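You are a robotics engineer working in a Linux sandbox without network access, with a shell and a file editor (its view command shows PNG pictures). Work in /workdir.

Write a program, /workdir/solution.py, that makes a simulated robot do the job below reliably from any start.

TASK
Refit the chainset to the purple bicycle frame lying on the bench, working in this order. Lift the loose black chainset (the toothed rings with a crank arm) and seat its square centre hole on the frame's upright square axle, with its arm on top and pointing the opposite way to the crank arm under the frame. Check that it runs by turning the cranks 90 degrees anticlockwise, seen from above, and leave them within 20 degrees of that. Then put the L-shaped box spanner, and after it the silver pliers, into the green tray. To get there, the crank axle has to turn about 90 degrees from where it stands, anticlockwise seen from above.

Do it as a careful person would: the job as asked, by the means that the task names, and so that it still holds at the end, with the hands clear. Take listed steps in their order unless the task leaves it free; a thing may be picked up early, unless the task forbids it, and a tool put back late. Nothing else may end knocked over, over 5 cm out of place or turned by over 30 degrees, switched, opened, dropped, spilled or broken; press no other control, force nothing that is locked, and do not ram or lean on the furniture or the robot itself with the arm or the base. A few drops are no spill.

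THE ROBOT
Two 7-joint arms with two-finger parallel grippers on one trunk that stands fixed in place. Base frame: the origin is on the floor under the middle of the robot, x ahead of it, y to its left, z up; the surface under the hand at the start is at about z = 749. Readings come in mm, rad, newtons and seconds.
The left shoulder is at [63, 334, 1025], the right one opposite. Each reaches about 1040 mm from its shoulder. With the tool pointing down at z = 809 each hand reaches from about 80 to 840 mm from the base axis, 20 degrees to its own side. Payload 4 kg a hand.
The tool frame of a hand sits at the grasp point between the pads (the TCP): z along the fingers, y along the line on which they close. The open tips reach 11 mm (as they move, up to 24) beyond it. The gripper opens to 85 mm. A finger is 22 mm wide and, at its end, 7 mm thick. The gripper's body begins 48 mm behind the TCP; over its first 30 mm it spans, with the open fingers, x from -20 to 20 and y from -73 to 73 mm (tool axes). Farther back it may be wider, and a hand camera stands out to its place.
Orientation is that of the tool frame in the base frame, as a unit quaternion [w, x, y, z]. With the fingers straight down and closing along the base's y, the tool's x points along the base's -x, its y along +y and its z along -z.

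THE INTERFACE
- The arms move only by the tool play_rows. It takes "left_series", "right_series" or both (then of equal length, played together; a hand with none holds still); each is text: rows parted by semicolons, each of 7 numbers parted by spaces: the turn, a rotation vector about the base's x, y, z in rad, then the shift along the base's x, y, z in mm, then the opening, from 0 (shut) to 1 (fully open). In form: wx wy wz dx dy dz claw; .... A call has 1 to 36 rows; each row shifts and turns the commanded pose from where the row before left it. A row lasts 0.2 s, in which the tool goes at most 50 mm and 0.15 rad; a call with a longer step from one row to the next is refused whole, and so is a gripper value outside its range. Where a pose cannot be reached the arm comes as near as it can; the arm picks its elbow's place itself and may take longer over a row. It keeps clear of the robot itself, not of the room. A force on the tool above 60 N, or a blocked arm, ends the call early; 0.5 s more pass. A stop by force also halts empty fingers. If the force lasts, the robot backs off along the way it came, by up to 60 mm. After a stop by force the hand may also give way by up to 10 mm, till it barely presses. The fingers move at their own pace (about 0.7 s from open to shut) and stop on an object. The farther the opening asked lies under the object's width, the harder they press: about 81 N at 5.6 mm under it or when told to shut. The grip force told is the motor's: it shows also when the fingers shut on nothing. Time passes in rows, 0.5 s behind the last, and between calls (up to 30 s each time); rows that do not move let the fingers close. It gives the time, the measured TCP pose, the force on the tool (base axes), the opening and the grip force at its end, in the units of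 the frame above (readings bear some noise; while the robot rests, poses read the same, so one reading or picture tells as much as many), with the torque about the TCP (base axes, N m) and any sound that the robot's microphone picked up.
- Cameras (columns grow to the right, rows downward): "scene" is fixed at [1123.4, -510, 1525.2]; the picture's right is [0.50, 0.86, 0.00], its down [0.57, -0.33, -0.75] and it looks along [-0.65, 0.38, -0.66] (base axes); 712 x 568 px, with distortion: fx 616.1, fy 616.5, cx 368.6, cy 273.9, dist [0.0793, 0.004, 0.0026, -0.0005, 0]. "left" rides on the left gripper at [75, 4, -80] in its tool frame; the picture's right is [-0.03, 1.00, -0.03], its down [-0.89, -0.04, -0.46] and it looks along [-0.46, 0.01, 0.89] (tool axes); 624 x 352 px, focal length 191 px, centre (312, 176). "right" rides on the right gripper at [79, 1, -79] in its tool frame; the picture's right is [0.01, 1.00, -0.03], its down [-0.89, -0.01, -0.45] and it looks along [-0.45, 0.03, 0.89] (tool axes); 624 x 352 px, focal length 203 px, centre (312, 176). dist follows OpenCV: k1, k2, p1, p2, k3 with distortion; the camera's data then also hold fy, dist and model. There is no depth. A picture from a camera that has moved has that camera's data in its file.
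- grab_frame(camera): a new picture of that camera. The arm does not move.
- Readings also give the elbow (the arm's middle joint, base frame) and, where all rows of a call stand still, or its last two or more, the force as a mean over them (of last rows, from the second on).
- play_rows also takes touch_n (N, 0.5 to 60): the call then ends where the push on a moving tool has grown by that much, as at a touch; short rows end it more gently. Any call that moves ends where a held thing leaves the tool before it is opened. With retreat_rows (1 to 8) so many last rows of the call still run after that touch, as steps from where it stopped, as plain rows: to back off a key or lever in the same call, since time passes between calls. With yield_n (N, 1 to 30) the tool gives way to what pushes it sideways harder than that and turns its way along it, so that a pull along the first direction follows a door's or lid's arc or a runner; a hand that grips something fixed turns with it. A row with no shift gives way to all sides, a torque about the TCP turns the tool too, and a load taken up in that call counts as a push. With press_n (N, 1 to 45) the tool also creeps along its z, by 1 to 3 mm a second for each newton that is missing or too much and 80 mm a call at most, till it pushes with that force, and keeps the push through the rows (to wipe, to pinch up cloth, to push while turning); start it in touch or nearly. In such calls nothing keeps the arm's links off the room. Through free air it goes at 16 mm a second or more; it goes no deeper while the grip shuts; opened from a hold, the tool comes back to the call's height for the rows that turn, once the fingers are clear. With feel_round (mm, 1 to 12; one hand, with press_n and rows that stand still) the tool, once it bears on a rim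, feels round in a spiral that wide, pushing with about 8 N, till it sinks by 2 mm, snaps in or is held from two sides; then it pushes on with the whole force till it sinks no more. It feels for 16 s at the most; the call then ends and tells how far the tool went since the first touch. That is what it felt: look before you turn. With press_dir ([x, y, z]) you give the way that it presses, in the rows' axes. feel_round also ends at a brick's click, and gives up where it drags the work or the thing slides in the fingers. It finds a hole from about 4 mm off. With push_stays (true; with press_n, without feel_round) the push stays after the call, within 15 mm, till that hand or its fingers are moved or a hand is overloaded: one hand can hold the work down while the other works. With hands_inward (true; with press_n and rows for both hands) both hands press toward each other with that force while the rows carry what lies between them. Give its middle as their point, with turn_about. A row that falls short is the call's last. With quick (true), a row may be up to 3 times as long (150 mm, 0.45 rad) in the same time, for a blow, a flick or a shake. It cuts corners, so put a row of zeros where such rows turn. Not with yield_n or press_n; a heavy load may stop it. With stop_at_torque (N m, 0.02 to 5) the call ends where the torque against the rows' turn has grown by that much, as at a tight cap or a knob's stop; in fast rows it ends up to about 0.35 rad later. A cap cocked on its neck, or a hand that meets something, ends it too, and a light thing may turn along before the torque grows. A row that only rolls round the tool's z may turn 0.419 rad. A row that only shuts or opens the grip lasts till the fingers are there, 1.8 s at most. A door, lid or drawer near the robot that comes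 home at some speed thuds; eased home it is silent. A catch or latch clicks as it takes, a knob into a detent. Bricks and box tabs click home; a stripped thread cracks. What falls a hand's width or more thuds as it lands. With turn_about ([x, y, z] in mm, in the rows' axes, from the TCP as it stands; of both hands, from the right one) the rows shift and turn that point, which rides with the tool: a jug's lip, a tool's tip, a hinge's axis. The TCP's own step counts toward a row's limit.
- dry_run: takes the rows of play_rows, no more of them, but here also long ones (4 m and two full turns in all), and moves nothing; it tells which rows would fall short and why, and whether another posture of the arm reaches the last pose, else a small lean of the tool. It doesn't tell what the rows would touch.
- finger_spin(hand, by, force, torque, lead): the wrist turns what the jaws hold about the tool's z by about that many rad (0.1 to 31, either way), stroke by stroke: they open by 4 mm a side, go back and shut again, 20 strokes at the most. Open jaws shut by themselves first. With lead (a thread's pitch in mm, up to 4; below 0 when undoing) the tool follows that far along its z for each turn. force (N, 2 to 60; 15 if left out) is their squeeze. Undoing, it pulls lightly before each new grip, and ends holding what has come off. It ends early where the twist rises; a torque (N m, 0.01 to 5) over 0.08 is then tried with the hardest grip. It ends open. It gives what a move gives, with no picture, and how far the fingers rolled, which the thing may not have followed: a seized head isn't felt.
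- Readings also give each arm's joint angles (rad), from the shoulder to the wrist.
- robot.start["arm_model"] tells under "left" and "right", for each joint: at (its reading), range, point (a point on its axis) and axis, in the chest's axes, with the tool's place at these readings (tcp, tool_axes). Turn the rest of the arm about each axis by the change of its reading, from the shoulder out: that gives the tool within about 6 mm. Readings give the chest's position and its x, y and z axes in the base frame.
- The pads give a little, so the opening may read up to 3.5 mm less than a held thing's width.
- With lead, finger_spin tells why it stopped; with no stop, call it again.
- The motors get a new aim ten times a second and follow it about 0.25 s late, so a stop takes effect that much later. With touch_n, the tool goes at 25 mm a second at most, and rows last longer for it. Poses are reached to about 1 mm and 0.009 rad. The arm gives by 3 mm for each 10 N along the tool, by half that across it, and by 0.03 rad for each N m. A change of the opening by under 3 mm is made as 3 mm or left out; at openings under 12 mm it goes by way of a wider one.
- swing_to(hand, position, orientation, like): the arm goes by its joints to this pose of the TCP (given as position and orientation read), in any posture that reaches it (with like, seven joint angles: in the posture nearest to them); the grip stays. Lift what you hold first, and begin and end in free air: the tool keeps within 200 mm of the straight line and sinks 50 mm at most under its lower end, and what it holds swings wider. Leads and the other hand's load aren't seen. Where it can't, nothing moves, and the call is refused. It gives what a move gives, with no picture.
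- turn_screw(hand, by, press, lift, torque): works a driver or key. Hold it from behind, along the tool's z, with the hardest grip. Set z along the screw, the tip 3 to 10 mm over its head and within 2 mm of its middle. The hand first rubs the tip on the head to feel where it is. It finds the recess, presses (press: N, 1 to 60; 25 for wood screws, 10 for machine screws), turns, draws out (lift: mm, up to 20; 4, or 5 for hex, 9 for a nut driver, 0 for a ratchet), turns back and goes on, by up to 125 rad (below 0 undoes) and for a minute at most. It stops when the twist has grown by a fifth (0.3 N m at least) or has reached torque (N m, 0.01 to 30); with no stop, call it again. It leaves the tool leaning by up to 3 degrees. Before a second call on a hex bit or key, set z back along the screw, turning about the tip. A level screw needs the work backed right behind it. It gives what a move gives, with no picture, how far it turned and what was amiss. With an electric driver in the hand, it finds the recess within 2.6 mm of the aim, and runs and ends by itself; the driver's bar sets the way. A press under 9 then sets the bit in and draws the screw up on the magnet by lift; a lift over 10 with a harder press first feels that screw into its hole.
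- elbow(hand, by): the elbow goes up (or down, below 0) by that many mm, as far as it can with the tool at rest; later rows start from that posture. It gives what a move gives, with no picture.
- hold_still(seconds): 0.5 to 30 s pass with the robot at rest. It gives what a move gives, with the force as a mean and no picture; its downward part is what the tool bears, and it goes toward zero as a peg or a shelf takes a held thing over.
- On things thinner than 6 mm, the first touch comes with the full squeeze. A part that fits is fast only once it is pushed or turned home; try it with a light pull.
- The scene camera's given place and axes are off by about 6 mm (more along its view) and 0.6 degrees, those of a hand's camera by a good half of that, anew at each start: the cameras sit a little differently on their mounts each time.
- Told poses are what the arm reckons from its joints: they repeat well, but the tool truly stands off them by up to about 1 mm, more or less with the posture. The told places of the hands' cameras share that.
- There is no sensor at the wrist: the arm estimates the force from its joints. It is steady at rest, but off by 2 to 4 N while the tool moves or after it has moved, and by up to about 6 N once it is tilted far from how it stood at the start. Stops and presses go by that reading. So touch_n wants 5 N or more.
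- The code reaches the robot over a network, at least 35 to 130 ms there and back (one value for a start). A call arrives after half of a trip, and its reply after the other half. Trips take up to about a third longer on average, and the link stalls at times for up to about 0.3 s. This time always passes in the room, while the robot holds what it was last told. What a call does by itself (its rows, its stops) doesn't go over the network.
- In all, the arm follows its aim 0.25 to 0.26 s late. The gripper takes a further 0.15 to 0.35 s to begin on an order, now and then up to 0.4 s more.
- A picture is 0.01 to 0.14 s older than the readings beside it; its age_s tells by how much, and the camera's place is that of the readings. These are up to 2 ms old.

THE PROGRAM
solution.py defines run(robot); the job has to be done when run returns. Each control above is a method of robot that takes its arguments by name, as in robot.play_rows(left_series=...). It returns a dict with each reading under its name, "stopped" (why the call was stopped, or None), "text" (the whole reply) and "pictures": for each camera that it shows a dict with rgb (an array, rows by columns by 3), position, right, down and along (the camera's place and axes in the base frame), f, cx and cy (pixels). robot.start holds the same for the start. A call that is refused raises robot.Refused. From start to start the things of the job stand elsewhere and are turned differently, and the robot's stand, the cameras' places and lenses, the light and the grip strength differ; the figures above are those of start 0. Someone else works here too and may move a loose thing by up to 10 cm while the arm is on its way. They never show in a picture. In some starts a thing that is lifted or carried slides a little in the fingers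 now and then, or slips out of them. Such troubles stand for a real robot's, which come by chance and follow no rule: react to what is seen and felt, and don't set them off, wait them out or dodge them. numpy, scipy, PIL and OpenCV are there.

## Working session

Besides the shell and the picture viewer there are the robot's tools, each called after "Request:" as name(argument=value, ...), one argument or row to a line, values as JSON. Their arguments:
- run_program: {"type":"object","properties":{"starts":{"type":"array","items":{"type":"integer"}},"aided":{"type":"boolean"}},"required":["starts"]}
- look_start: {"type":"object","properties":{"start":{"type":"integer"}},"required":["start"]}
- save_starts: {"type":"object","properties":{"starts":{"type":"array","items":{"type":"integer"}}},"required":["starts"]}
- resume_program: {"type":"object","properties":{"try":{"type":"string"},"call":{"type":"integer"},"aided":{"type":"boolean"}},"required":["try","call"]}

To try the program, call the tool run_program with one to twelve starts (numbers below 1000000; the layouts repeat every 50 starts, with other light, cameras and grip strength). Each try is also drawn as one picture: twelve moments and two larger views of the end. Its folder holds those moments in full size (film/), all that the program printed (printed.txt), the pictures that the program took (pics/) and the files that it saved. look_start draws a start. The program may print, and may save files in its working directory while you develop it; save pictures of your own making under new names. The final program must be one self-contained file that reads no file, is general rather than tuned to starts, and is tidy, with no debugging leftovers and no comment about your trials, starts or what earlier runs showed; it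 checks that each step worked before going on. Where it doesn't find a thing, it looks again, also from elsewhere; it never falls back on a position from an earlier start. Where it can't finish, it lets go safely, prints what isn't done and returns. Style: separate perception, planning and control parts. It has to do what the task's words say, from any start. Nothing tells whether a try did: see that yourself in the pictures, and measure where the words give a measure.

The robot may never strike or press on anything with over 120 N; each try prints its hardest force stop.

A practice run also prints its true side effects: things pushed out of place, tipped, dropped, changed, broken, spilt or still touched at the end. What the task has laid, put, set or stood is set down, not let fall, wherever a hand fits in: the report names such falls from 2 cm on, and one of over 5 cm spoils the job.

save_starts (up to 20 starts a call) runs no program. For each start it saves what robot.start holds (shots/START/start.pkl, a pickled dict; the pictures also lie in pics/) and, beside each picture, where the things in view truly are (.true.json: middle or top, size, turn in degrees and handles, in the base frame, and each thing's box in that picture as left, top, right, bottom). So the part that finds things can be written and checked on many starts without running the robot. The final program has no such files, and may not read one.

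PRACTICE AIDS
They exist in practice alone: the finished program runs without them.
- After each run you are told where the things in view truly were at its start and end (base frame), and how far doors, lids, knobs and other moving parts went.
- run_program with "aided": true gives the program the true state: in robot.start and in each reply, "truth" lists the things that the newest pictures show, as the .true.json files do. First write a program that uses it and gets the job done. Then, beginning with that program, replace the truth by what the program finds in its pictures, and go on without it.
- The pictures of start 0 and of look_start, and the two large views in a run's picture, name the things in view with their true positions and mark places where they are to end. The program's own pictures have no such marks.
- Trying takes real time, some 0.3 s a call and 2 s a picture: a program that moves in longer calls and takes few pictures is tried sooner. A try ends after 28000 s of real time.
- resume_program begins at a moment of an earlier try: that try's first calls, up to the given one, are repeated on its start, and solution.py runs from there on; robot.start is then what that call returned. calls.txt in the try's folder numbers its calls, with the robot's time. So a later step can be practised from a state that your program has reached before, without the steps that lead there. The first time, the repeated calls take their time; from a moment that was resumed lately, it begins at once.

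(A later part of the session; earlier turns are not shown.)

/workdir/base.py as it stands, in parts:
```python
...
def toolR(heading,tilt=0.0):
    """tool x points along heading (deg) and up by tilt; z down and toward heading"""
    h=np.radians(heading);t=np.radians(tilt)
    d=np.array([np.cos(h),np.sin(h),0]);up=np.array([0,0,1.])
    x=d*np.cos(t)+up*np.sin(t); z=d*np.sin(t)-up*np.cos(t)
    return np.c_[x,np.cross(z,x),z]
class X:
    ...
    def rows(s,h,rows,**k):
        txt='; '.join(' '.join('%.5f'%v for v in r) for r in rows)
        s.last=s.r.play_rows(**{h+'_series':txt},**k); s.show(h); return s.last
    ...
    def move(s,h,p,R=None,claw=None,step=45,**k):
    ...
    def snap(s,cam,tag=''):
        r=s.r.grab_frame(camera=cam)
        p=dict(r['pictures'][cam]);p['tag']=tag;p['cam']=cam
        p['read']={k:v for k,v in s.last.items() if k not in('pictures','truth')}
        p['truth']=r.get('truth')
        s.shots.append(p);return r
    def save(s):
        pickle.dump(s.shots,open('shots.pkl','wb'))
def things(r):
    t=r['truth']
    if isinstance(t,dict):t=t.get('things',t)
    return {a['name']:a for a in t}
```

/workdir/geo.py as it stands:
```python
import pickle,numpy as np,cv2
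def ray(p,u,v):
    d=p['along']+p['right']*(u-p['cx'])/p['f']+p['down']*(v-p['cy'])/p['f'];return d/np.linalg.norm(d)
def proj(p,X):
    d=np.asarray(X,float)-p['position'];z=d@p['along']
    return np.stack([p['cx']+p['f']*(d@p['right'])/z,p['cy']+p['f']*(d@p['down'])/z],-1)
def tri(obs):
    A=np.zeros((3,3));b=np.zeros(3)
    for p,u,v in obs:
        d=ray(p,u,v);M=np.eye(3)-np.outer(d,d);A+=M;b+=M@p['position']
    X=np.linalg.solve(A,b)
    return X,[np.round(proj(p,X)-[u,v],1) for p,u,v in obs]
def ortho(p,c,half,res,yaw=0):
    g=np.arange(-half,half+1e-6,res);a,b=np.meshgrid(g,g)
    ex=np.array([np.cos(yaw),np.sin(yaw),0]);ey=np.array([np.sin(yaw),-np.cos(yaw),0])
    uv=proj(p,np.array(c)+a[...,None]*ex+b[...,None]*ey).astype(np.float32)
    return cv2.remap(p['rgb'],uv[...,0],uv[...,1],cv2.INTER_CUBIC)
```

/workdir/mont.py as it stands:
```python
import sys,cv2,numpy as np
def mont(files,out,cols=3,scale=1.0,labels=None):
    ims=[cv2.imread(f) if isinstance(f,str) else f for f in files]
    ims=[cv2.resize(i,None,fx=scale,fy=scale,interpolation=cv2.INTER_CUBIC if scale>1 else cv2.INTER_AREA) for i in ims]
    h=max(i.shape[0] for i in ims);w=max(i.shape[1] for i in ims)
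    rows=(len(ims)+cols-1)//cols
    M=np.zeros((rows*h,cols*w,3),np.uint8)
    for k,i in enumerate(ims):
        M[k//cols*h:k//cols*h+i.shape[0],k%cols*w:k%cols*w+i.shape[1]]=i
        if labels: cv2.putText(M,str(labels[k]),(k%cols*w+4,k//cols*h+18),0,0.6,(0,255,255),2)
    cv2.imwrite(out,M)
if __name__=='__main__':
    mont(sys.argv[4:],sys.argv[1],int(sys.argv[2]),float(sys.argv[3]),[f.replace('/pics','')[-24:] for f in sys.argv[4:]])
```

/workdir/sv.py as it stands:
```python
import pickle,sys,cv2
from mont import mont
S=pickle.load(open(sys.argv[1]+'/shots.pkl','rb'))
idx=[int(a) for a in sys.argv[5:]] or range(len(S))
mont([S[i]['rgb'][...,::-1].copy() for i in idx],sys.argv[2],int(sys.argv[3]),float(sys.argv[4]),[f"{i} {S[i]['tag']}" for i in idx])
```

View /workdir/v/a.png

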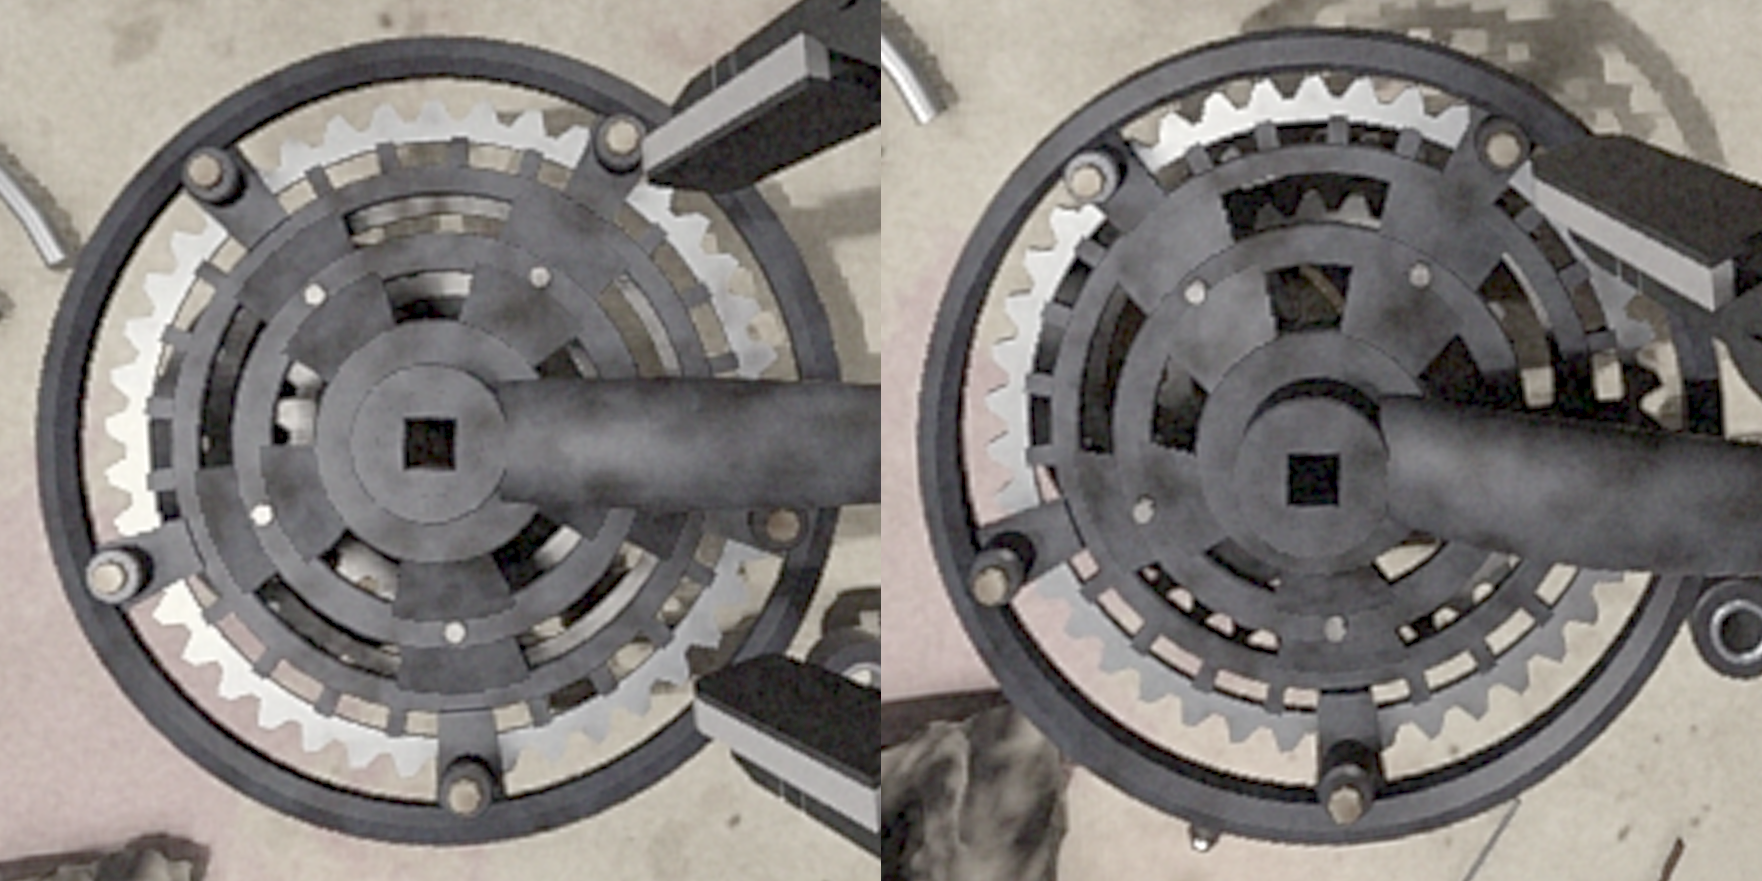

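```bash
cd /workdir && cat > dimfit.py <<'E'
from geo import *
from scipy.ndimage import map_coordinates, gaussian_filter
from scipy.optimize import least_squares
from scipy.spatial.transform import Rotation as Rot
def circle(r,z,ang,sign,c=(0,0)):
    a=np.radians(ang);n=np.c_[np.cos(a),np.sin(a),0*a]
    return np.c_[n*r+[c[0],c[1],z],np.c_[-n[:,1],n[:,0],0*a]*sign]
def square(h,z,sign,k=7,fr=.7):
    out=[]
    for a in np.radians([0,90,180,270]):
        n=np.array([np.cos(a),np.sin(a),0]);t=np.array([-n[1],n[0],0])
        for s in np.linspace(-fr,fr,k): out.append([*(n*h+t*h*s+[0,0,z]),*(t*sign)])
    return np.array(out)
def place(M,x):
    R=Rot.from_rotvec([x[3],x[4],0]).as_matrix()@Rot.from_rotvec([0,0,x[5]]).as_matrix()
    return M[:,:3]@R.T+x[:3],M[:,3:6]@R.T
def match(p,P,T,reach):
    if 'g' not in p: p['g']=gaussian_filter(p['rgb'].astype(float).mean(2),.6)
    uv=proj(p,P);t=proj(p,P+T*.1)-uv;t/=np.linalg.norm(t,axis=1)[:,None];n=np.c_[-t[:,1],t[:,0]]
    s=np.arange(-reach-.5,reach+.51,.25)
    q=uv[:,None]+n[:,None]*s[None,:,None]
    v=map_coordinates(p['g'],[q[...,1],q[...,0]],order=3,mode='nearest')
    g=v[:,4:]-v[:,:-4];s=s[2:-2]
    k=g.argmax(1);ok=(k>0)&(k<len(s)-1)&(g.max(1)>5)&(uv[:,0]>3)&(uv[:,0]<620)&(uv[:,1]>3)&(uv[:,1]<348)
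    k=np.clip(k,1,len(s)-2);i=np.arange(len(k));a,b,c=g[i,k-1],g[i,k],g[i,k+1]
    off=s[k]+.25*.5*(a-c)/np.minimum(a-2*b+c,-1e-6)
    return uv+n*np.clip(off,-reach,reach)[:,None],n,ok
def fit(views,fn,x,reaches=(6,4,3,2,2,1.5,1.5)):
    for r in reaches:
        P,T=fn(x);m=[match(p,P,T,r) for p in views]
        def res(x):
            P,_=fn(x);return np.concatenate([((proj(p,P)-q)*n).sum(1)[ok] for p,(q,n,ok) in zip(views,m)])
        o=least_squares(res,x,loss='cauchy',f_scale=r/6);x=o.x
    return x,np.median(abs(o.fun)),len(o.fun)
def cs_model(d):
    A=np.arange(24,337,4.)
    M=[circle(d[0],d[1],A,1),circle(d[2],d[3],A,-1),square(d[4],0,1)]
    for k in range(4):
        a=np.radians(d[5]+72*k)
        M.append(circle(d[8],d[7],np.arange(0,360,45.),-1,(d[6]*np.cos(a),d[6]*np.sin(a))))
        M.append(circle(d[11],d[10],np.arange(0,360,45.),-1,(d[9]*np.cos(a),d[9]*np.sin(a))))
    return np.vstack(M)
if __name__=='__main__':
    np.set_printoptions(precision=3,suppress=True,linewidth=160)
    S=pickle.load(open('runs/003_start0/shots.pkl','rb'))
    S2=pickle.load(open('runs/004_start0/shots.pkl','rb'))
    for dc in (0,-.5):
      V=[dict(p,cx=312+dc,cy=176+dc) for p in S[6:13]+S2[:1]]
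      x=np.r_[638.75,-202.5,825.7,0,0,np.radians(99.7),100,-11,91,-14,6.3,58,48.3,-12,2.6,87.5,-8,3.8]
      x,e,n=fit(V,lambda x:place(cs_model(x[6:]),x),x);print(x,e,n)
      def ax_model(d):
        A=np.arange(0,360,10.)
        return np.vstack([square(d[0],0,1),square(d[1],0,-1),circle(d[2],d[3],A,-1),circle(d[4],d[5],A,1,(d[6],0)),circle(d[7],d[8],A[(A<130)|(A>230)],1,(d[6],0))])
      V=[dict(p,cx=312+dc,cy=176+dc) for p in S[:6]]
      x=np.r_[692.3,86.9,935.2,0,0,np.radians(-90),4,6,23,-36,5,-143.6,163,13,-144]
      x,e,n=fit(V,lambda x:place(ax_model(x[6:]),x),x,(2,2,1.5,1.5));print(x,e,n)
E
python3 dimfit.py
```

```text
[ 638.778 -202.758  825.663    0.004    0.001    1.728  101.258  -10.903   92.386  -15.625    6.125   59.267   48.135  -11.205    2.284   87.194   -7.14
    3.576] 0.19167025343009025 1676
[ 692.121   87.166  935.385   -0.      -0.013   -1.582    4.046    5.723   22.498  -35.117    6.329 -143.234  162.84    15.577 -145.656] 0.21440860089181363 693
[ 638.024 -202.381  825.89     0.004   -0.004    1.733  102.741  -13.522   92.558  -16.26     6.127   58.997   48.038  -11.303    2.265   87.072   -7.241
    3.56 ] 0.23444929810968398 1717
[ 691.818   87.466  935.418    0.003   -0.011   -1.582    4.047    5.726   22.459  -35.062    6.315 -142.615  162.743   15.62  -144.921] 0.21484292566964194 694
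```

```bash
cd /workdir && cat > e3.py <<'E'
def run(robot):
    x=X(robot)
    def still(h,k=2): return x.rows(h,[[0]*6+[x.claw[h]]]*k)
    x.move('right',[330,-400,1100],toolR(200,0))
    c=things(robot.start)['chainset']
    for phi,tilt,lean,s in CONF:
        a=np.radians(c['yaw']+174.7);d=np.array([np.cos(a),np.sin(a),0])
        hub=np.array(c['handles'][0])-124.3*d;hub[2]=830.
        print('==== CONF',phi,tilt,lean,s,c)
        if c['tilt']>2: break
        R=Rot.from_rotvec(-d*np.radians(lean)).as_matrix()@toolR(np.degrees(a)+180+phi,tilt)
        if s<100:
            g=hub+d*s-(R[:,2]*22.6-R[:,0]*11)
            x.move('left',g+[0,0,60],R,claw=0.62);still('left',1)
            x.snap('left','above')
            x.move('left',g+[0,0,3],R)
            r=x.move('left',g+[0,0,-25],R,step=2,touch_n=6)
            x.rows('left',[[0,0,0,0,0,2.5,.62]])
        else:
            g=hub+d*s+[0,0,8]-R[:,2]*5
            x.move('left',g+[0,0,60],R,claw=0.62);still('left',1)
            x.snap('left','above')
            x.move('left',g-R[:,2]*30,R)
            x.move('left',g,R,step=4,touch_n=7)
        x.claw['left']=0;still('left',2);x.snap('left','shut')
        x.rows('left',[[0,0,0,0,0,5,0]]*3+[[0]*7]*2);x.snap('left','lift')
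        x.rows('left',[[0,0,0,0,0,30,0],[0,0,0,0,0,-30,0],[0,0,0,-30,0,0,0],[0,0,0,30,0,0,0]]+[[0]*7]*4);x.snap('left','shake')
        r=x.rows('left',[[0,0,0,0,0,-3,0]]*5)
        x.claw['left']=.62;still('left',2)
        x.rows('left',[[0,0,0,0,0,20,.62]]*4)
        c=things(x.snap('left','after')).get('chainset',c)
    x.save()
E
(cat base.py e3.py; echo "CONF=[(0,30,0,0),(20,30,0,0),(35,30,0,0),(0,30,0,32),(0,30,0,128),(0,30,15,128)]") > solution.py
cat > inhand.py <<'E'
import sys
from dimfit import *
D=[101.3,-11,92.4,-15.6,6.125,59.2,48.1,-11.2,2.28,87.2,-7.15,3.57]
M=cs_model(D)
np.set_printoptions(precision=2,suppress=True,linewidth=160)
S=pickle.load(open(sys.argv[1]+'/shots.pkl','rb'))
x=np.r_[638.75,-202.5,825.7,0,0,np.radians(99.7)];prev=None
for p in S:
    tp=np.array(p['read']['left_position'])
    if p['tag'] in('lift','shake'): x[:3]+=tp-prev
    if p['tag']=='after': x=rest.copy()
    x,e,n=fit([p],lambda x:place(M,x),x,(12,12,8,6,4,3,2,2,1.5))
    if p['tag']=='shut':rest=x.copy()
    prev=tp
    print(p['tag'],x[:3],np.degrees(x[3:]),'rel',x[:3]-tp,round(e,2),n)
E
```

```text
(no output)
```

Request:
run_program(
  starts=[0],
  aided=true,
)

```text
start 0: the program ran to its end; ended at 114 s after 95 calls; force stops 0; side effects: none; picture: runs/005_start0/film.png
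truly, at the start (base frame, mm): crank axle middle [690.0, 44.0, 816.0], turned to 0.0 degrees (shut 0.0, open 360.0); box spanner middle [355.0, -220.0, 762.0], turned -94.0 degrees; tool tray middle [400.0, 300.0, 769.0], turned 100.0 degrees; pliers middle [551.0, -436.0, 754.0], turned 141.0 degrees; chainset middle [628.0, -167.0, 823.0], turned -75.0 degrees; crank bolt middle [512.0, 17.0, 761.0], turned -86.0 degrees; duct tape middle [646.0, -235.0, 773.0], turned -75.0 degrees
truly, at the end (base frame, mm): 
truly, parts that move: crank axle turns from 0 (shut) to 360 (open) degrees: 0 at the start, 0 to 0 on the way, 0 at the end; pliers handle turns from -6 (shut) to 32 (open) degrees: -0 at the start, -0 to -0 on the way, -0 at the end; spanner jaw slides from 0 (shut) to 43 (open) mm: 9.7 at the start, 9.7 to 9.7 on the way, 9.7 at the end; worm screw turns from 0 (shut) to 2580 (open) degrees: 582 at the start, 582 to 582 on the way, 582 at the end
.0 q [0.386, 0.883, -0.129, 1.309, -0.513, 0.674, 1.276] None []
t 96.6 left [614.3, -77.6, 845.1] [0.162, 0.749, -0.609, 0.205] F [0.4, 0.5, -1.5] T [-0.17, 0.02, -0.07] op 53.1 0.1 q [0.389, 0.883, -0.124, 1.307, -0.51, 0.677, 1.271] None []
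t 98.2 left [613.6, -79.9, 922.1] [0.163, 0.75, -0.609, 0.2] F [-0.3, 1.4, -2.3] T [-0.31, 0.0, 0.0] op 53.1 0.2 q [0.415, 0.789, -0.086, 1.216, -0.459, 0.852, 1.155] None []
==== CONF 0 30 15 128 {'name': 'chainset', 'centre': [628.0, -170.0, 823.0], 'size': [287.0, 196.0, 51.0], 'yaw': -73.0, 'tilt': 0, 'foot_top_z': [797.0, 848.0], 'handles': [[615.0, -86.0, 838.0]]}
move to [612.6 -80.2 902.2]
t 99.4 left [612.4, -80.0, 903.2] [0.065, 0.72, -0.631, 0.281] F [0.9, 0.6, 1.8] T [0.23, 0.2, -0.26] op 53.1 0.1 q [0.559, 0.705, 0.037, 1.491, -0.572, 0.464, 1.356] None []
t 100.2 left [612.4, -80.0, 902.7] [0.065, 0.72, -0.632, 0.28] F [1.0, 0.8, 1.9] T [0.22, 0.22, -0.28] op 53.1 0.0 q [0.56, 0.705, 0.037, 1.491, -0.571, 0.466, 1.354] None []
move to [603.  -66.8 867.3]
t 101.2 left [603.2, -66.2, 867.1] [0.064, 0.723, -0.628, 0.281] F [-0.2, 2.2, -0.8] T [-0.3, -0.07, -0.13] op 53.1 0.0 q [0.497, 0.733, -0.047, 1.581, -0.606, 0.342, 1.431] None []
move to [612.6 -80.2 842.2]
t 103.4 left [613.2, -80.4, 842.5] [0.065, 0.72, -0.632, 0.279] F [-1.3, 1.4, 0.3] T [-0.06, -0.1, 0.07] op 53.1 0.1 q [0.501, 0.803, -0.061, 1.531, -0.602, 0.323, 1.436] None []
t 105.0 left [613.0, -80.1, 842.1] [0.062, 0.721, -0.633, 0.276] F [-1.5, 0.9, 0.6] T [-0.12, -0.31, 0.19] op 24.4 80.6 q [0.515, 0.803, -0.044, 1.527, -0.593, 0.332, 1.422] None []
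t 106.7 left [612.4, -80.3, 854.2] [0.055, 0.722, -0.636, 0.265] F [-1.3, 2.3, -8.4] T [0.64, -0.03, -0.18] op 24.4 80.6 q [0.565, 0.782, 0.024, 1.499, -0.562, 0.4, 1.363] None []
t 109.0 left [612.2, -81.6, 858.9] [0.066, 0.716, -0.636, 0.281] F [-2.5, -0.5, 0.6] T [-0.27, -0.52, -0.25] op 22.5 80.8 q [0.517, 0.775, -0.037, 1.525, -0.604, 0.358, 1.435] None []
t 110.7 left [615.0, -77.7, 846.9] [0.061, 0.718, -0.632, 0.286] F [-3.4, 5.9, 7.1] T [-0.44, -0.4, -0.27] op 22.1 80.5 q [0.496, 0.792, -0.065, 1.543, -0.611, 0.309, 1.454] None []
t 112.8 left [615.4, -77.4, 846.9] [0.06, 0.718, -0.632, 0.285] F [-0.1, 1.3, -0.1] T [-0.07, -0.01, -0.17] op 53.1 0.3 q [0.499, 0.792, -0.061, 1.541, -0.607, 0.309, 1.45] None []
t 114.2 left [612.6, -80.6, 922.2] [0.065, 0.721, -0.632, 0.277] F [-0.1, 0.4, 0.4] T [0.01, 0.12, -0.28] op 53.1 0.1 q [0.572, 0.682, 0.056, 1.461, -0.534, 0.522, 1.306] None []
```

```bash
cd /workdir && sed 's/ q \[[^]]*\]//' runs/005_start0/printed.txt | grep -E "CONF|stopped| 8[01]\.[0-9] " | cut -c1-170; python3 inhand.py runs/005_start0; python3 sv.py runs/005_start0 v/a.png 3 1 1 3 6 8 11 13 18 23 28
```

```text
==== CONF 0 30 0 0 {'name': 'chainset', 'centre': [628.0, -167.0, 823.0], 'size': [287.0, 196.0, 51.0], 'yaw': -75.0, 'tilt': 0, 'foot_top_z': [797.0, 848.0], 'handles': 
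t 10.9 left [636.8, -203.6, 844.1] [0.167, 0.737, -0.624, 0.196] F [-0.3, 0.7, 0.8] T [0.05, 0.02, 0.0] op 53.1 0.3 stopped in row 12 (left hand): the force on the tool c
==== CONF 20 30 0 0 {'name': 'chainset', 'centre': [628.0, -167.0, 823.0], 'size': [287.0, 196.0, 51.0], 'yaw': -75.0, 'tilt': 0, 'foot_top_z': [797.0, 848.0], 'handles':
t 30.7 left [636.2, -203.3, 844.1] [0.131, 0.834, -0.486, 0.224] F [0.0, 0.2, 2.4] T [0.12, 0.04, -0.06] op 53.1 0.4 stopped in row 10 (left hand): the force on the tool 
==== CONF 35 30 0 0 {'name': 'chainset', 'centre': [628.0, -167.0, 823.0], 'size': [287.0, 196.0, 51.0], 'yaw': -75.0, 'tilt': 0, 'foot_top_z': [797.0, 848.0], 'handles':
t 49.2 left [635.1, -204.2, 843.8] [0.098, 0.892, -0.371, 0.239] F [-0.4, 3.6, 3.0] T [-0.2, 0.15, -0.21] op 53.1 0.0 stopped in row 10 (left hand): the force on the tool
t 51.7 left [636.0, -204.2, 846.9] [0.096, 0.89, -0.375, 0.24] F [2.0, -0.4, -0.6] T [-0.14, -0.09, -0.21] op 35.9 80.7 None []
t 54.1 left [635.6, -204.5, 861.5] [0.099, 0.89, -0.375, 0.239] F [0.8, 1.2, -9.1] T [-0.17, 0.08, -0.32] op 35.9 80.8 None []
t 56.4 left [635.1, -203.8, 861.2] [0.099, 0.891, -0.374, 0.238] F [1.6, 1.1, -8.8] T [-0.11, 0.06, -0.18] op 35.9 81.0 None []
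t 58.1 left [635.5, -203.8, 847.4] [0.099, 0.891, -0.374, 0.238] F [1.0, 1.3, -8.9] T [-0.07, 0.02, -0.1] op 35.9 80.8 None []
==== CONF 0 30 0 32 {'name': 'chainset', 'centre': [628.0, -167.0, 823.0], 'size': [287.0, 196.0, 51.0], 'yaw': -75.0, 'tilt': 0, 'foot_top_z': [797.0, 848.0], 'handles':
t 67.8 left [631.5, -173.0, 844.2] [0.165, 0.739, -0.623, 0.196] F [-0.9, 1.9, 1.2] T [-0.07, -0.09, 0.15] op 52.5 0.0 stopped in row 10 (left hand): the force on the too
t 70.4 left [631.6, -172.7, 847.0] [0.165, 0.74, -0.622, 0.197] F [-0.7, 1.7, 0.2] T [-0.23, -0.34, -0.29] op 30.9 80.9 None []
t 72.9 left [631.2, -172.6, 861.4] [0.165, 0.739, -0.623, 0.194] F [0.0, 1.6, -8.6] T [0.06, 0.08, -0.06] op 30.9 80.1 None []
t 75.2 left [631.2, -172.8, 861.9] [0.166, 0.739, -0.623, 0.196] F [0.8, 1.1, -8.9] T [-0.08, 0.23, -0.14] op 30.4 80.4 None []
t 76.8 left [632.3, -173.4, 850.0] [0.167, 0.738, -0.622, 0.203] F [-1.4, 2.5, -4.5] T [-0.22, -0.27, 0.0] op 30.4 81.0 None []
t 81.2 left [630.8, -172.7, 926.1] [0.163, 0.739, -0.623, 0.197] F [0.1, 2.1, 0.1] T [-0.23, 0.02, -0.11] op 52.5 0.1 None []
==== CONF 0 30 0 128 {'name': 'chainset', 'centre': [628.0, -170.0, 823.0], 'size': [287.0, 196.0, 51.0], 'yaw': -73.0, 'tilt': 0, 'foot_top_z': [797.0, 848.0], 'handles'
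t 88.3 left [613.2, -79.2, 843.0] [0.162, 0.751, -0.608, 0.202] F [-1.0, 2.9, 0.7] T [-0.16, -0.29, -0.24] op 25.2 80.5 None []
t 90.0 left [613.5, -79.7, 857.6] [0.16, 0.75, -0.61, 0.198] F [-1.1, -1.3, -4.4] T [0.27, -0.03, -0.35] op 25.2 80.8 None []
t 92.3 left [613.1, -79.8, 857.4] [0.162, 0.748, -0.611, 0.2] F [-1.2, 0.4, -3.7] T [-0.06, 0.08, -0.42] op 25.2 80.3 None []
t 94.0 left [614.4, -77.7, 845.0] [0.164, 0.748, -0.609, 0.206] F [-1.4, 2.1, 0.4] T [-0.23, -0.14, -0.1] op 25.2 81.0 None []
==== CONF 0 30 15 128 {'name': 'chainset', 'centre': [628.0, -170.0, 823.0], 'size': [287.0, 196.0, 51.0], 'yaw': -73.0, 'tilt': 0, 'foot_top_z': [797.0, 848.0], 'handles
t 105.0 left [613.0, -80.1, 842.1] [0.062, 0.721, -0.633, 0.276] F [-1.5, 0.9, 0.6] T [-0.12, -0.31, 0.19] op 24.4 80.6 None []
t 106.7 left [612.4, -80.3, 854.2] [0.055, 0.722, -0.636, 0.265] F [-1.3, 2.3, -8.4] T [0.64, -0.03, -0.18] op 24.4 80.6 None []
t 109.0 left [612.2, -81.6, 858.9] [0.066, 0.716, -0.636, 0.281] F [-2.5, -0.5, 0.6] T [-0.27, -0.52, -0.25] op 22.5 80.8 None []
t 110.7 left [615.0, -77.7, 846.9] [0.061, 0.718, -0.632, 0.286] F [-3.4, 5.9, 7.1] T [-0.44, -0.4, -0.27] op 22.1 80.5 None []
above [ 639.33 -202.56  825.98] [ 0.17  0.1  99.03] rel [  2.93   2.14 -88.42] 0.1 197
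shut [ 639.42 -202.5   826.19] [ 0.25  0.07 99.1 ] rel [  2.22   1.   -20.31] 0.1 186
lift [ 636.7  -201.12  832.36] [ 0.6   0.6  99.08] rel [  1.7    1.08 -19.64] 0.09 186
shake [ 639.03 -203.03  841.83] [ 0.32  0.19 99.05] rel [  2.13   0.87 -20.37] 0.09 186
after [ 639.66 -203.26  826.03] [ 0.22  0.11 99.13] rel [   3.26    0.14 -100.37] 0.1 202
above [ 637.89 -202.76  825.95] [ 0.13  0.12 99.1 ] rel [  1.29   1.54 -89.25] 0.11 212
shut [ 637.91 -202.78  826.05] [ 0.24  0.22 99.05] rel [  1.81   0.92 -20.15] 0.08 191
lift [ 636.49 -202.2   830.73] [ 0.47  0.61 99.  ] rel [  1.69   1.   -19.97] 0.09 194
shake [ 638.73 -203.24  841.86] [ 0.16  0.25 98.98] rel [  1.93   1.26 -20.74] 0.09 193
after [ 639.07 -204.15  825.93] [ 0.11  0.18 99.03] rel [   3.57   -0.15 -101.17] 0.1 208
above [ 637.58 -204.56  825.93] [ 0.2   0.14 98.99] rel [  1.68  -0.56 -88.67] 0.08 219
shut [ 638.81 -203.98  826.21] [  0.04   0.2  101.2 ] rel [  2.81   0.22 -20.69] 0.08 194
lift [ 638.45 -204.2   840.59] [ -0.21   0.37 101.32] rel [  2.85   0.3  -20.91] 0.1 190
shake [ 637.92 -203.42  841.07] [ -0.78  -0.51 101.72] rel [  2.82   0.38 -20.13] 0.08 194
after [ 638.85 -204.92  825.78] [  0.04   0.15 101.75] rel [   4.35   -1.32 -100.92] 0.1 222
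above [ 641.08 -205.13  825.83] [  0.3    0.01 101.7 ] rel [  8.98 -32.83 -89.37] 0.09 220
shut [ 641.09 -205.05  826.1 ] [  0.27   0.13 101.76] rel [  9.49 -32.35 -20.9 ] 0.09 213
lift [ 640.88 -205.65  840.65] [  0.3    0.19 101.65] rel [  9.68 -33.05 -20.75] 0.1 213
shake [ 640.18 -205.57  838.87] [  3.42   1.41 100.57] rel [  8.98 -32.77 -23.03] 0.09 214
after [ 641.21 -204.59  825.89] [  0.3    0.17 100.47] rel [  10.41  -31.89 -100.21] 0.1 219
above [ 640.66 -205.04  825.43] [  0.24   0.06 100.51] rel [  26.86 -125.24  -77.87] 0.08 217
shut [ 641.08 -204.87  825.34] [  0.24   0.09 100.45] rel [  27.88 -125.67  -17.66] 0.12 136
lift [ 639.74 -210.07  836.47] [10.64 -3.52 99.87] rel [  26.24 -130.37  -21.13] 0.21 55
shake [ 638.14 -209.66  836.72] [ 10.14  -3.35 100.2 ] rel [  25.04 -129.86  -20.68] 0.29 58
after [ 640.95 -202.29  825.58] [  0.21   0.04 100.05] rel [  27.35 -122.39  -96.52] 0.1 232
above [ 642.2  -202.15  826.08] [  0.29   0.   100.11] rel [  29.8  -122.15  -76.62] 0.1 213
shut [ 642.41 -202.28  826.43] [  0.3   -0.04 100.81] rel [  29.41 -122.18  -15.67] 0.12 128
lift [ 641.18 -201.09  828.78] [  4.59   1.59 100.71] rel [  28.78 -120.79  -25.42] 0.13 143
shake [ 644.14 -203.88  836.99] [-0.63 15.51 91.51] rel [  31.94 -122.28  -21.91] 0.17 101
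after [ 630.47 -202.51  825.95] [ 0.19  0.01 98.66] rel [  17.87 -121.91  -96.25] 0.14 184
```

View /workdir/v/a.png

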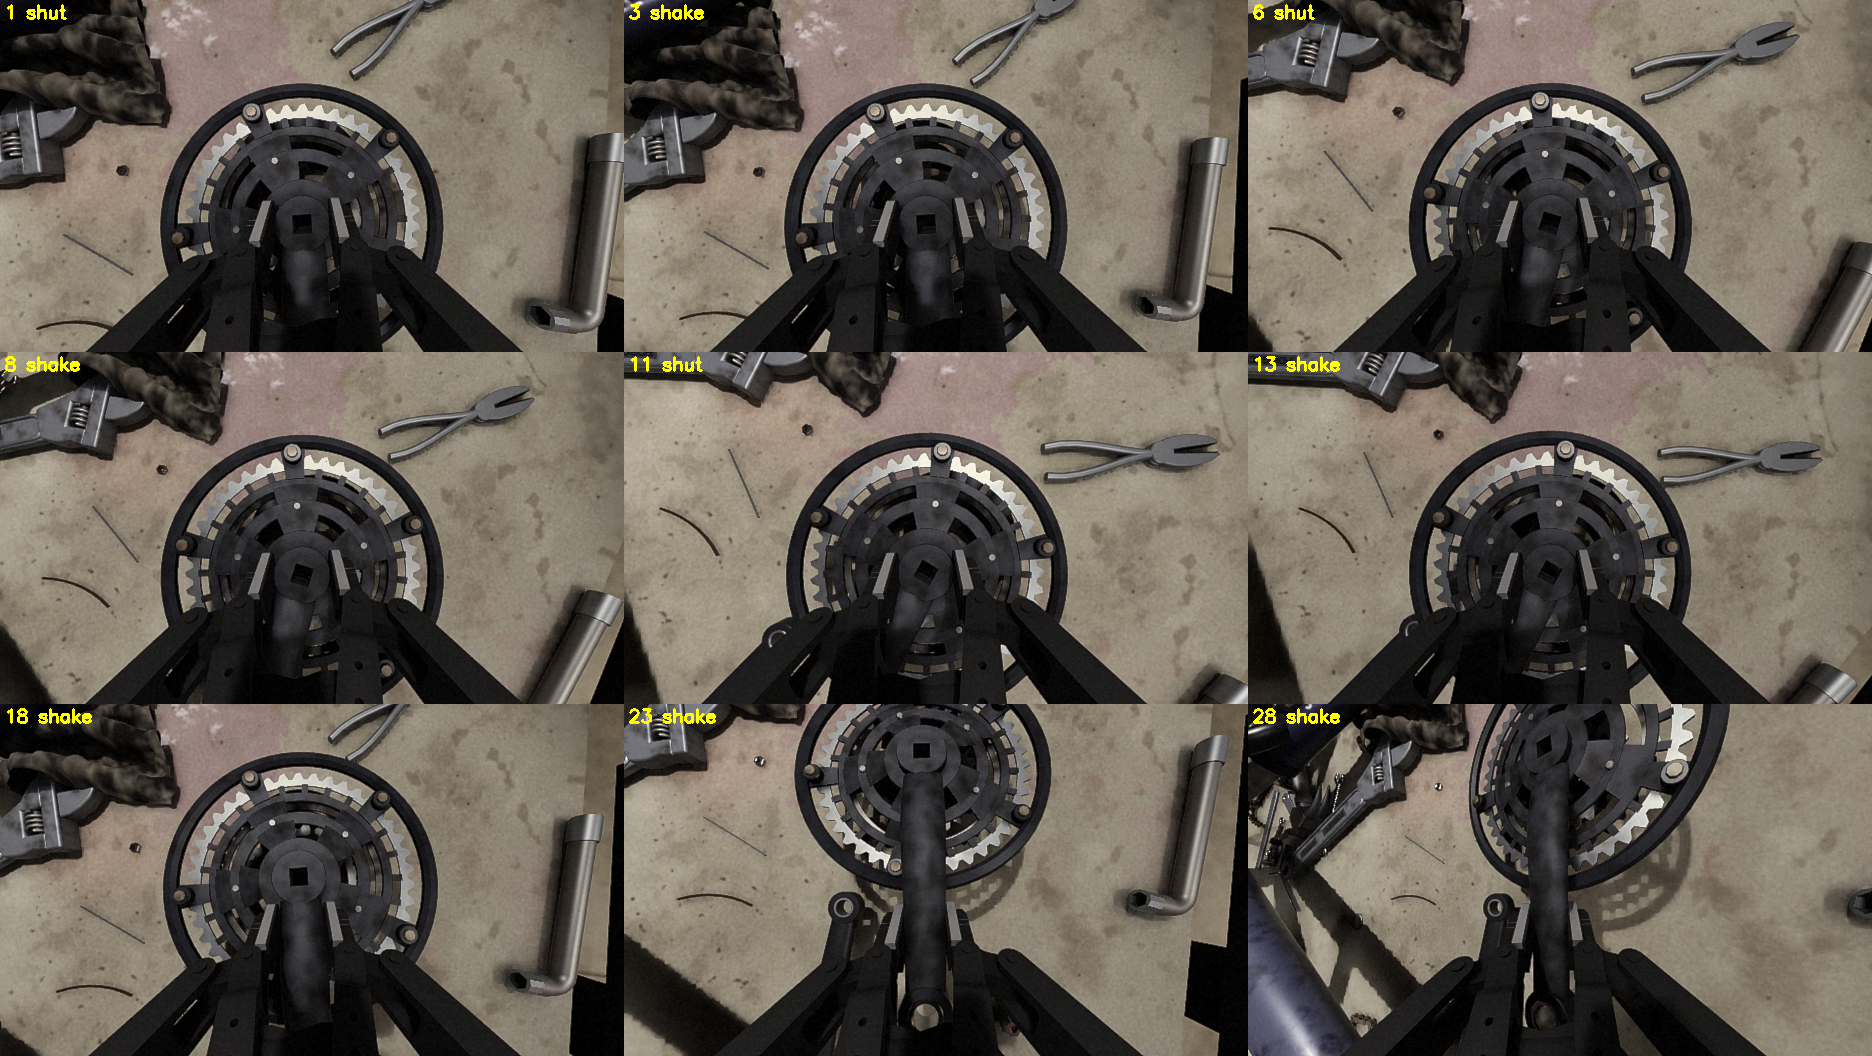

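```bash
cd /workdir && sed 's/ q \[[^]]*\]//' runs/005_start0/printed.txt | cut -c1-250 | head -38; cat runs/005_start0/calls.txt | head -20
```

```text
move to [ 330 -400 1100]
t 2.9 right [330.1, -400.7, 1099.9] [0.004, -0.174, 0.985, 0.003] F [0.0, -0.1, 0.4] T [0.12, 0.13, -0.14] op 85.3 0.0 None []
==== CONF 0 30 0 0 {'name': 'chainset', 'centre': [628.0, -167.0, 823.0], 'size': [287.0, 196.0, 51.0], 'yaw': -75.0, 'tilt': 0, 'foot_top_z': [797.0, 848.0], 'handles': [[616.0, -83.0, 838.0]]}
move to [ 636.6 -203.8  915.1]
t 6.1 left [636.4, -204.7, 915.0] [0.168, 0.739, -0.623, 0.194] F [-0.9, 1.3, 1.0] T [-0.18, -0.16, -0.05] op 53.1 0.0 None []
t 6.9 left [636.4, -204.7, 914.4] [0.167, 0.738, -0.624, 0.195] F [-2.2, 1.2, -0.6] T [-0.26, -0.33, 0.16] op 53.1 0.1 None []
move to [ 636.6 -203.8  858.1]
t 7.9 left [637.2, -203.3, 858.7] [0.166, 0.739, -0.621, 0.202] F [0.1, 2.0, 0.2] T [-0.23, 0.01, -0.11] op 53.1 0.0 None []
move to [ 636.6 -203.8  830.1]
t 10.9 left [636.8, -203.6, 844.1] [0.167, 0.737, -0.624, 0.196] F [-0.3, 0.7, 0.8] T [0.05, 0.02, 0.0] op 53.1 0.3 stopped in row 12 (left hand): the force on the tool changed by as much as was asked; the commanded pose now lies on the row's line, a
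t 11.7 left [636.9, -203.7, 846.1] [0.167, 0.737, -0.624, 0.196] F [1.6, 0.5, 1.0] T [0.06, 0.28, -0.1] op 53.1 0.0 None []
t 13.8 left [637.2, -203.5, 846.5] [0.167, 0.738, -0.624, 0.197] F [-2.4, 0.3, 0.6] T [0.09, -0.32, -0.01] op 35.7 78.9 None []
t 15.4 left [635.0, -202.2, 852.0] [0.169, 0.739, -0.624, 0.191] F [0.3, 1.0, -9.6] T [-0.23, 0.17, -0.12] op 35.7 78.6 None []
t 18.6 left [636.9, -203.9, 862.2] [0.168, 0.738, -0.624, 0.195] F [0.2, 0.9, -8.8] T [-0.33, -0.02, -0.23] op 35.7 78.8 None []
t 21.1 left [637.1, -203.0, 847.2] [0.168, 0.737, -0.624, 0.197] F [0.8, 1.0, -9.2] T [-0.25, 0.02, -0.06] op 35.7 78.9 None []
t 23.2 left [636.7, -203.4, 846.1] [0.168, 0.737, -0.624, 0.197] F [0.4, 1.8, 0.5] T [-0.23, -0.02, -0.01] op 53.1 0.0 None []
t 24.6 left [636.4, -203.4, 926.4] [0.168, 0.738, -0.624, 0.196] F [0.4, 1.4, -0.9] T [-0.24, 0.04, -0.09] op 53.1 0.1 None []
==== CONF 20 30 0 0 {'name': 'chainset', 'centre': [628.0, -167.0, 823.0], 'size': [287.0, 196.0, 51.0], 'yaw': -75.0, 'tilt': 0, 'foot_top_z': [797.0, 848.0], 'handles': [[616.0, -83.0, 838.0]]}
move to [ 636.1 -204.   915.1]
t 26.1 left [636.6, -204.2, 915.6] [0.13, 0.835, -0.486, 0.224] F [0.0, 1.5, 0.3] T [-0.06, 0.07, -0.22] op 53.1 0.1 None []
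t 26.9 left [636.6, -204.3, 915.2] [0.129, 0.835, -0.486, 0.223] F [0.1, 1.6, 0.3] T [-0.07, 0.07, -0.21] op 53.1 0.0 None []
move to [ 636.1 -204.   858.1]
t 28.1 left [635.9, -203.8, 858.0] [0.129, 0.836, -0.483, 0.225] F [-0.8, 1.2, -1.4] T [-0.22, -0.19, -0.09] op 53.1 0.2 None []
move to [ 636.1 -204.   830.1]
t 30.7 left [636.2, -203.3, 844.1] [0.131, 0.834, -0.486, 0.224] F [0.0, 0.2, 2.4] T [0.12, 0.04, -0.06] op 53.1 0.4 stopped in row 10 (left hand): the force on the tool changed by as much as was asked; the commanded pose now lies on the row's line, 
t 31.5 left [635.6, -204.0, 845.9] [0.13, 0.834, -0.486, 0.226] F [-1.1, 1.6, 0.2] T [-0.15, -0.11, -0.08] op 53.1 0.1 None []
t 33.6 left [636.1, -203.7, 846.2] [0.13, 0.835, -0.485, 0.226] F [0.5, 3.0, 0.5] T [-0.3, 0.55, -0.34] op 36.8 78.1 None []
t 35.3 left [634.8, -203.2, 850.7] [0.129, 0.836, -0.486, 0.221] F [-0.3, 2.3, -10.4] T [-0.24, -0.14, -0.25] op 36.8 77.5 None []
t 38.4 left [636.8, -204.5, 862.6] [0.131, 0.834, -0.486, 0.225] F [-2.0, 1.4, -9.0] T [-0.33, -0.12, -0.11] op 36.8 78.1 None []
t 40.1 left [635.7, -203.9, 847.4] [0.131, 0.835, -0.486, 0.224] F [-0.1, 2.9, -8.6] T [-0.26, 0.01, -0.13] op 36.8 78.0 None []
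t 42.2 left [635.6, -204.1, 846.4] [0.131, 0.835, -0.486, 0.224] F [1.5, 1.2, 1.2] T [0.08, 0.22, -0.14] op 52.7 0.0 None []
t 43.6 left [635.5, -204.0, 927.1] [0.13, 0.834, -0.486, 0.225] F [-0.2, 1.1, -0.2] T [-0.15, -0.06, -0.05] op 52.7 0.0 None []
==== CONF 35 30 0 0 {'name': 'chainset', 'centre': [628.0, -167.0, 823.0], 'size': [287.0, 196.0, 51.0], 'yaw': -75.0, 'tilt': 0, 'foot_top_z': [797.0, 848.0], 'handles': [[616.0, -83.0, 838.0]]}
move to [ 635.7 -204.3  915.1]
t 44.7 left [636.1, -203.7, 914.4] [0.102, 0.892, -0.37, 0.238] F [2.1, 1.6, -1.4] T [-0.23, 0.16, -0.26] op 52.7 0.0 None []
t 45.5 left [635.9, -204.0, 914.6] [0.101, 0.892, -0.37, 0.238] F [1.4, 1.3, -1.4] T [-0.23, 0.07, -0.21] op 52.7 0.0 None []
move to [ 635.7 -204.3  858.1]
t 46.6 left [636.5, -204.0, 857.6] [0.098, 0.891, -0.371, 0.241] F [0.9, 0.5, -0.8] T [-0.07, -0.1, -0.11] op 53.1 0.0 None []
1 2.9 s play_rows
2 6.1 s play_rows
3 6.9 s play_rows
4 7.0 s grab_frame
5 7.9 s play_rows
6 10.9 s play_rows
7 11.7 s play_rows
8 13.8 s play_rows
9 13.8 s grab_frame
10 15.4 s play_rows
11 15.6 s grab_frame
12 18.6 s play_rows
13 18.7 s grab_frame
14 21.1 s play_rows
15 23.2 s play_rows
16 24.6 s play_rows
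17 24.7 s grab_frame
18 26.1 s play_rows
19 26.9 s play_rows
20 27.0 s grab_frame
```

```bash
cd /workdir && sed -n '10,16p;25,30p' runs/005_start0/printed.txt; sed -n 1,3p runs/004_start0/printed.txt
```

```text
t 10.9 left [636.8, -203.6, 844.1] [0.167, 0.737, -0.624, 0.196] F [-0.3, 0.7, 0.8] T [0.05, 0.02, 0.0] op 53.1 0.3 q [0.632, 1.096, 0.086, 0.815, -0.564, 0.927, 1.073] stopped in row 12 (left hand): the force on the tool changed by as much as was asked; the commanded pose now lies on the row's line, as far along as the tool got []
t 11.7 left [636.9, -203.7, 846.1] [0.167, 0.737, -0.624, 0.196] F [1.6, 0.5, 1.0] T [0.06, 0.28, -0.1] op 53.1 0.0 q [0.632, 1.094, 0.086, 0.813, -0.562, 0.93, 1.072] None []
t 13.8 left [637.2, -203.5, 846.5] [0.167, 0.738, -0.624, 0.197] F [-2.4, 0.3, 0.6] T [0.09, -0.32, -0.01] op 35.7 78.9 q [0.63, 1.093, 0.086, 0.813, -0.562, 0.93, 1.072] None []
t 15.4 left [635.0, -202.2, 852.0] [0.169, 0.739, -0.624, 0.191] F [0.3, 1.0, -9.6] T [-0.23, 0.17, -0.12] op 35.7 78.6 q [0.632, 1.087, 0.087, 0.806, -0.555, 0.953, 1.056] None []
t 18.6 left [636.9, -203.9, 862.2] [0.168, 0.738, -0.624, 0.195] F [0.2, 0.9, -8.8] T [-0.33, -0.02, -0.23] op 35.7 78.8 q [0.628, 1.079, 0.075, 0.792, -0.538, 0.962, 1.044] None []
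t 21.1 left [637.1, -203.0, 847.2] [0.168, 0.737, -0.624, 0.197] F [0.8, 1.0, -9.2] T [-0.25, 0.02, -0.06] op 35.7 78.9 q [0.623, 1.091, 0.065, 0.813, -0.541, 0.929, 1.063] None []
t 23.2 left [636.7, -203.4, 846.1] [0.168, 0.737, -0.624, 0.197] F [0.4, 1.8, 0.5] T [-0.23, -0.02, -0.01] op 53.1 0.0 q [0.623, 1.093, 0.063, 0.815, -0.541, 0.925, 1.063] None []
t 30.7 left [636.2, -203.3, 844.1] [0.131, 0.834, -0.486, 0.224] F [0.0, 0.2, 2.4] T [0.12, 0.04, -0.06] op 53.1 0.4 q [0.747, 1.009, 0.182, 1.021, -0.545, 0.684, 0.719] stopped in row 10 (left hand): the force on the tool changed by as much as was asked; the commanded pose now lies on the row's line, as far along as the tool got []
t 31.5 left [635.6, -204.0, 845.9] [0.13, 0.834, -0.486, 0.226] F [-1.1, 1.6, 0.2] T [-0.15, -0.11, -0.08] op 53.1 0.1 q [0.75, 1.007, 0.183, 1.021, -0.543, 0.686, 0.716] None []
t 33.6 left [636.1, -203.7, 846.2] [0.13, 0.835, -0.485, 0.226] F [0.5, 3.0, 0.5] T [-0.3, 0.55, -0.34] op 36.8 78.1 q [0.75, 1.005, 0.185, 1.021, -0.543, 0.686, 0.714] None []
t 35.3 left [634.8, -203.2, 850.7] [0.129, 0.836, -0.486, 0.221] F [-0.3, 2.3, -10.4] T [-0.24, -0.14, -0.25] op 36.8 77.5 q [0.75, 1.0, 0.188, 1.011, -0.536, 0.707, 0.703] None []
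t 38.4 left [636.8, -204.5, 862.6] [0.131, 0.834, -0.486, 0.225] F [-2.0, 1.4, -9.0] T [-0.33, -0.12, -0.11] op 36.8 78.1 q [0.747, 0.99, 0.182, 1.0, -0.52, 0.719, 0.689] None []
t 40.1 left [635.7, -203.9, 847.4] [0.131, 0.835, -0.486, 0.224] F [-0.1, 2.9, -8.6] T [-0.26, 0.01, -0.13] op 36.8 78.0 q [0.744, 1.005, 0.169, 1.018, -0.524, 0.688, 0.702] None []
move to [ 400 -400  950]
t 2.4 right [399.5, -375.9, 973.7] [-0.4, -0.322, 0.838, -0.185] F [0.3, -0.1, 0.1] T [0.03, 0.09, 0.05] op 85.3 0.0 q [-0.23, 0.899, -0.909, 1.473, 0.738, 2.051, 3.063] None []
move to [ 626.5 -147.4  922.1]
```

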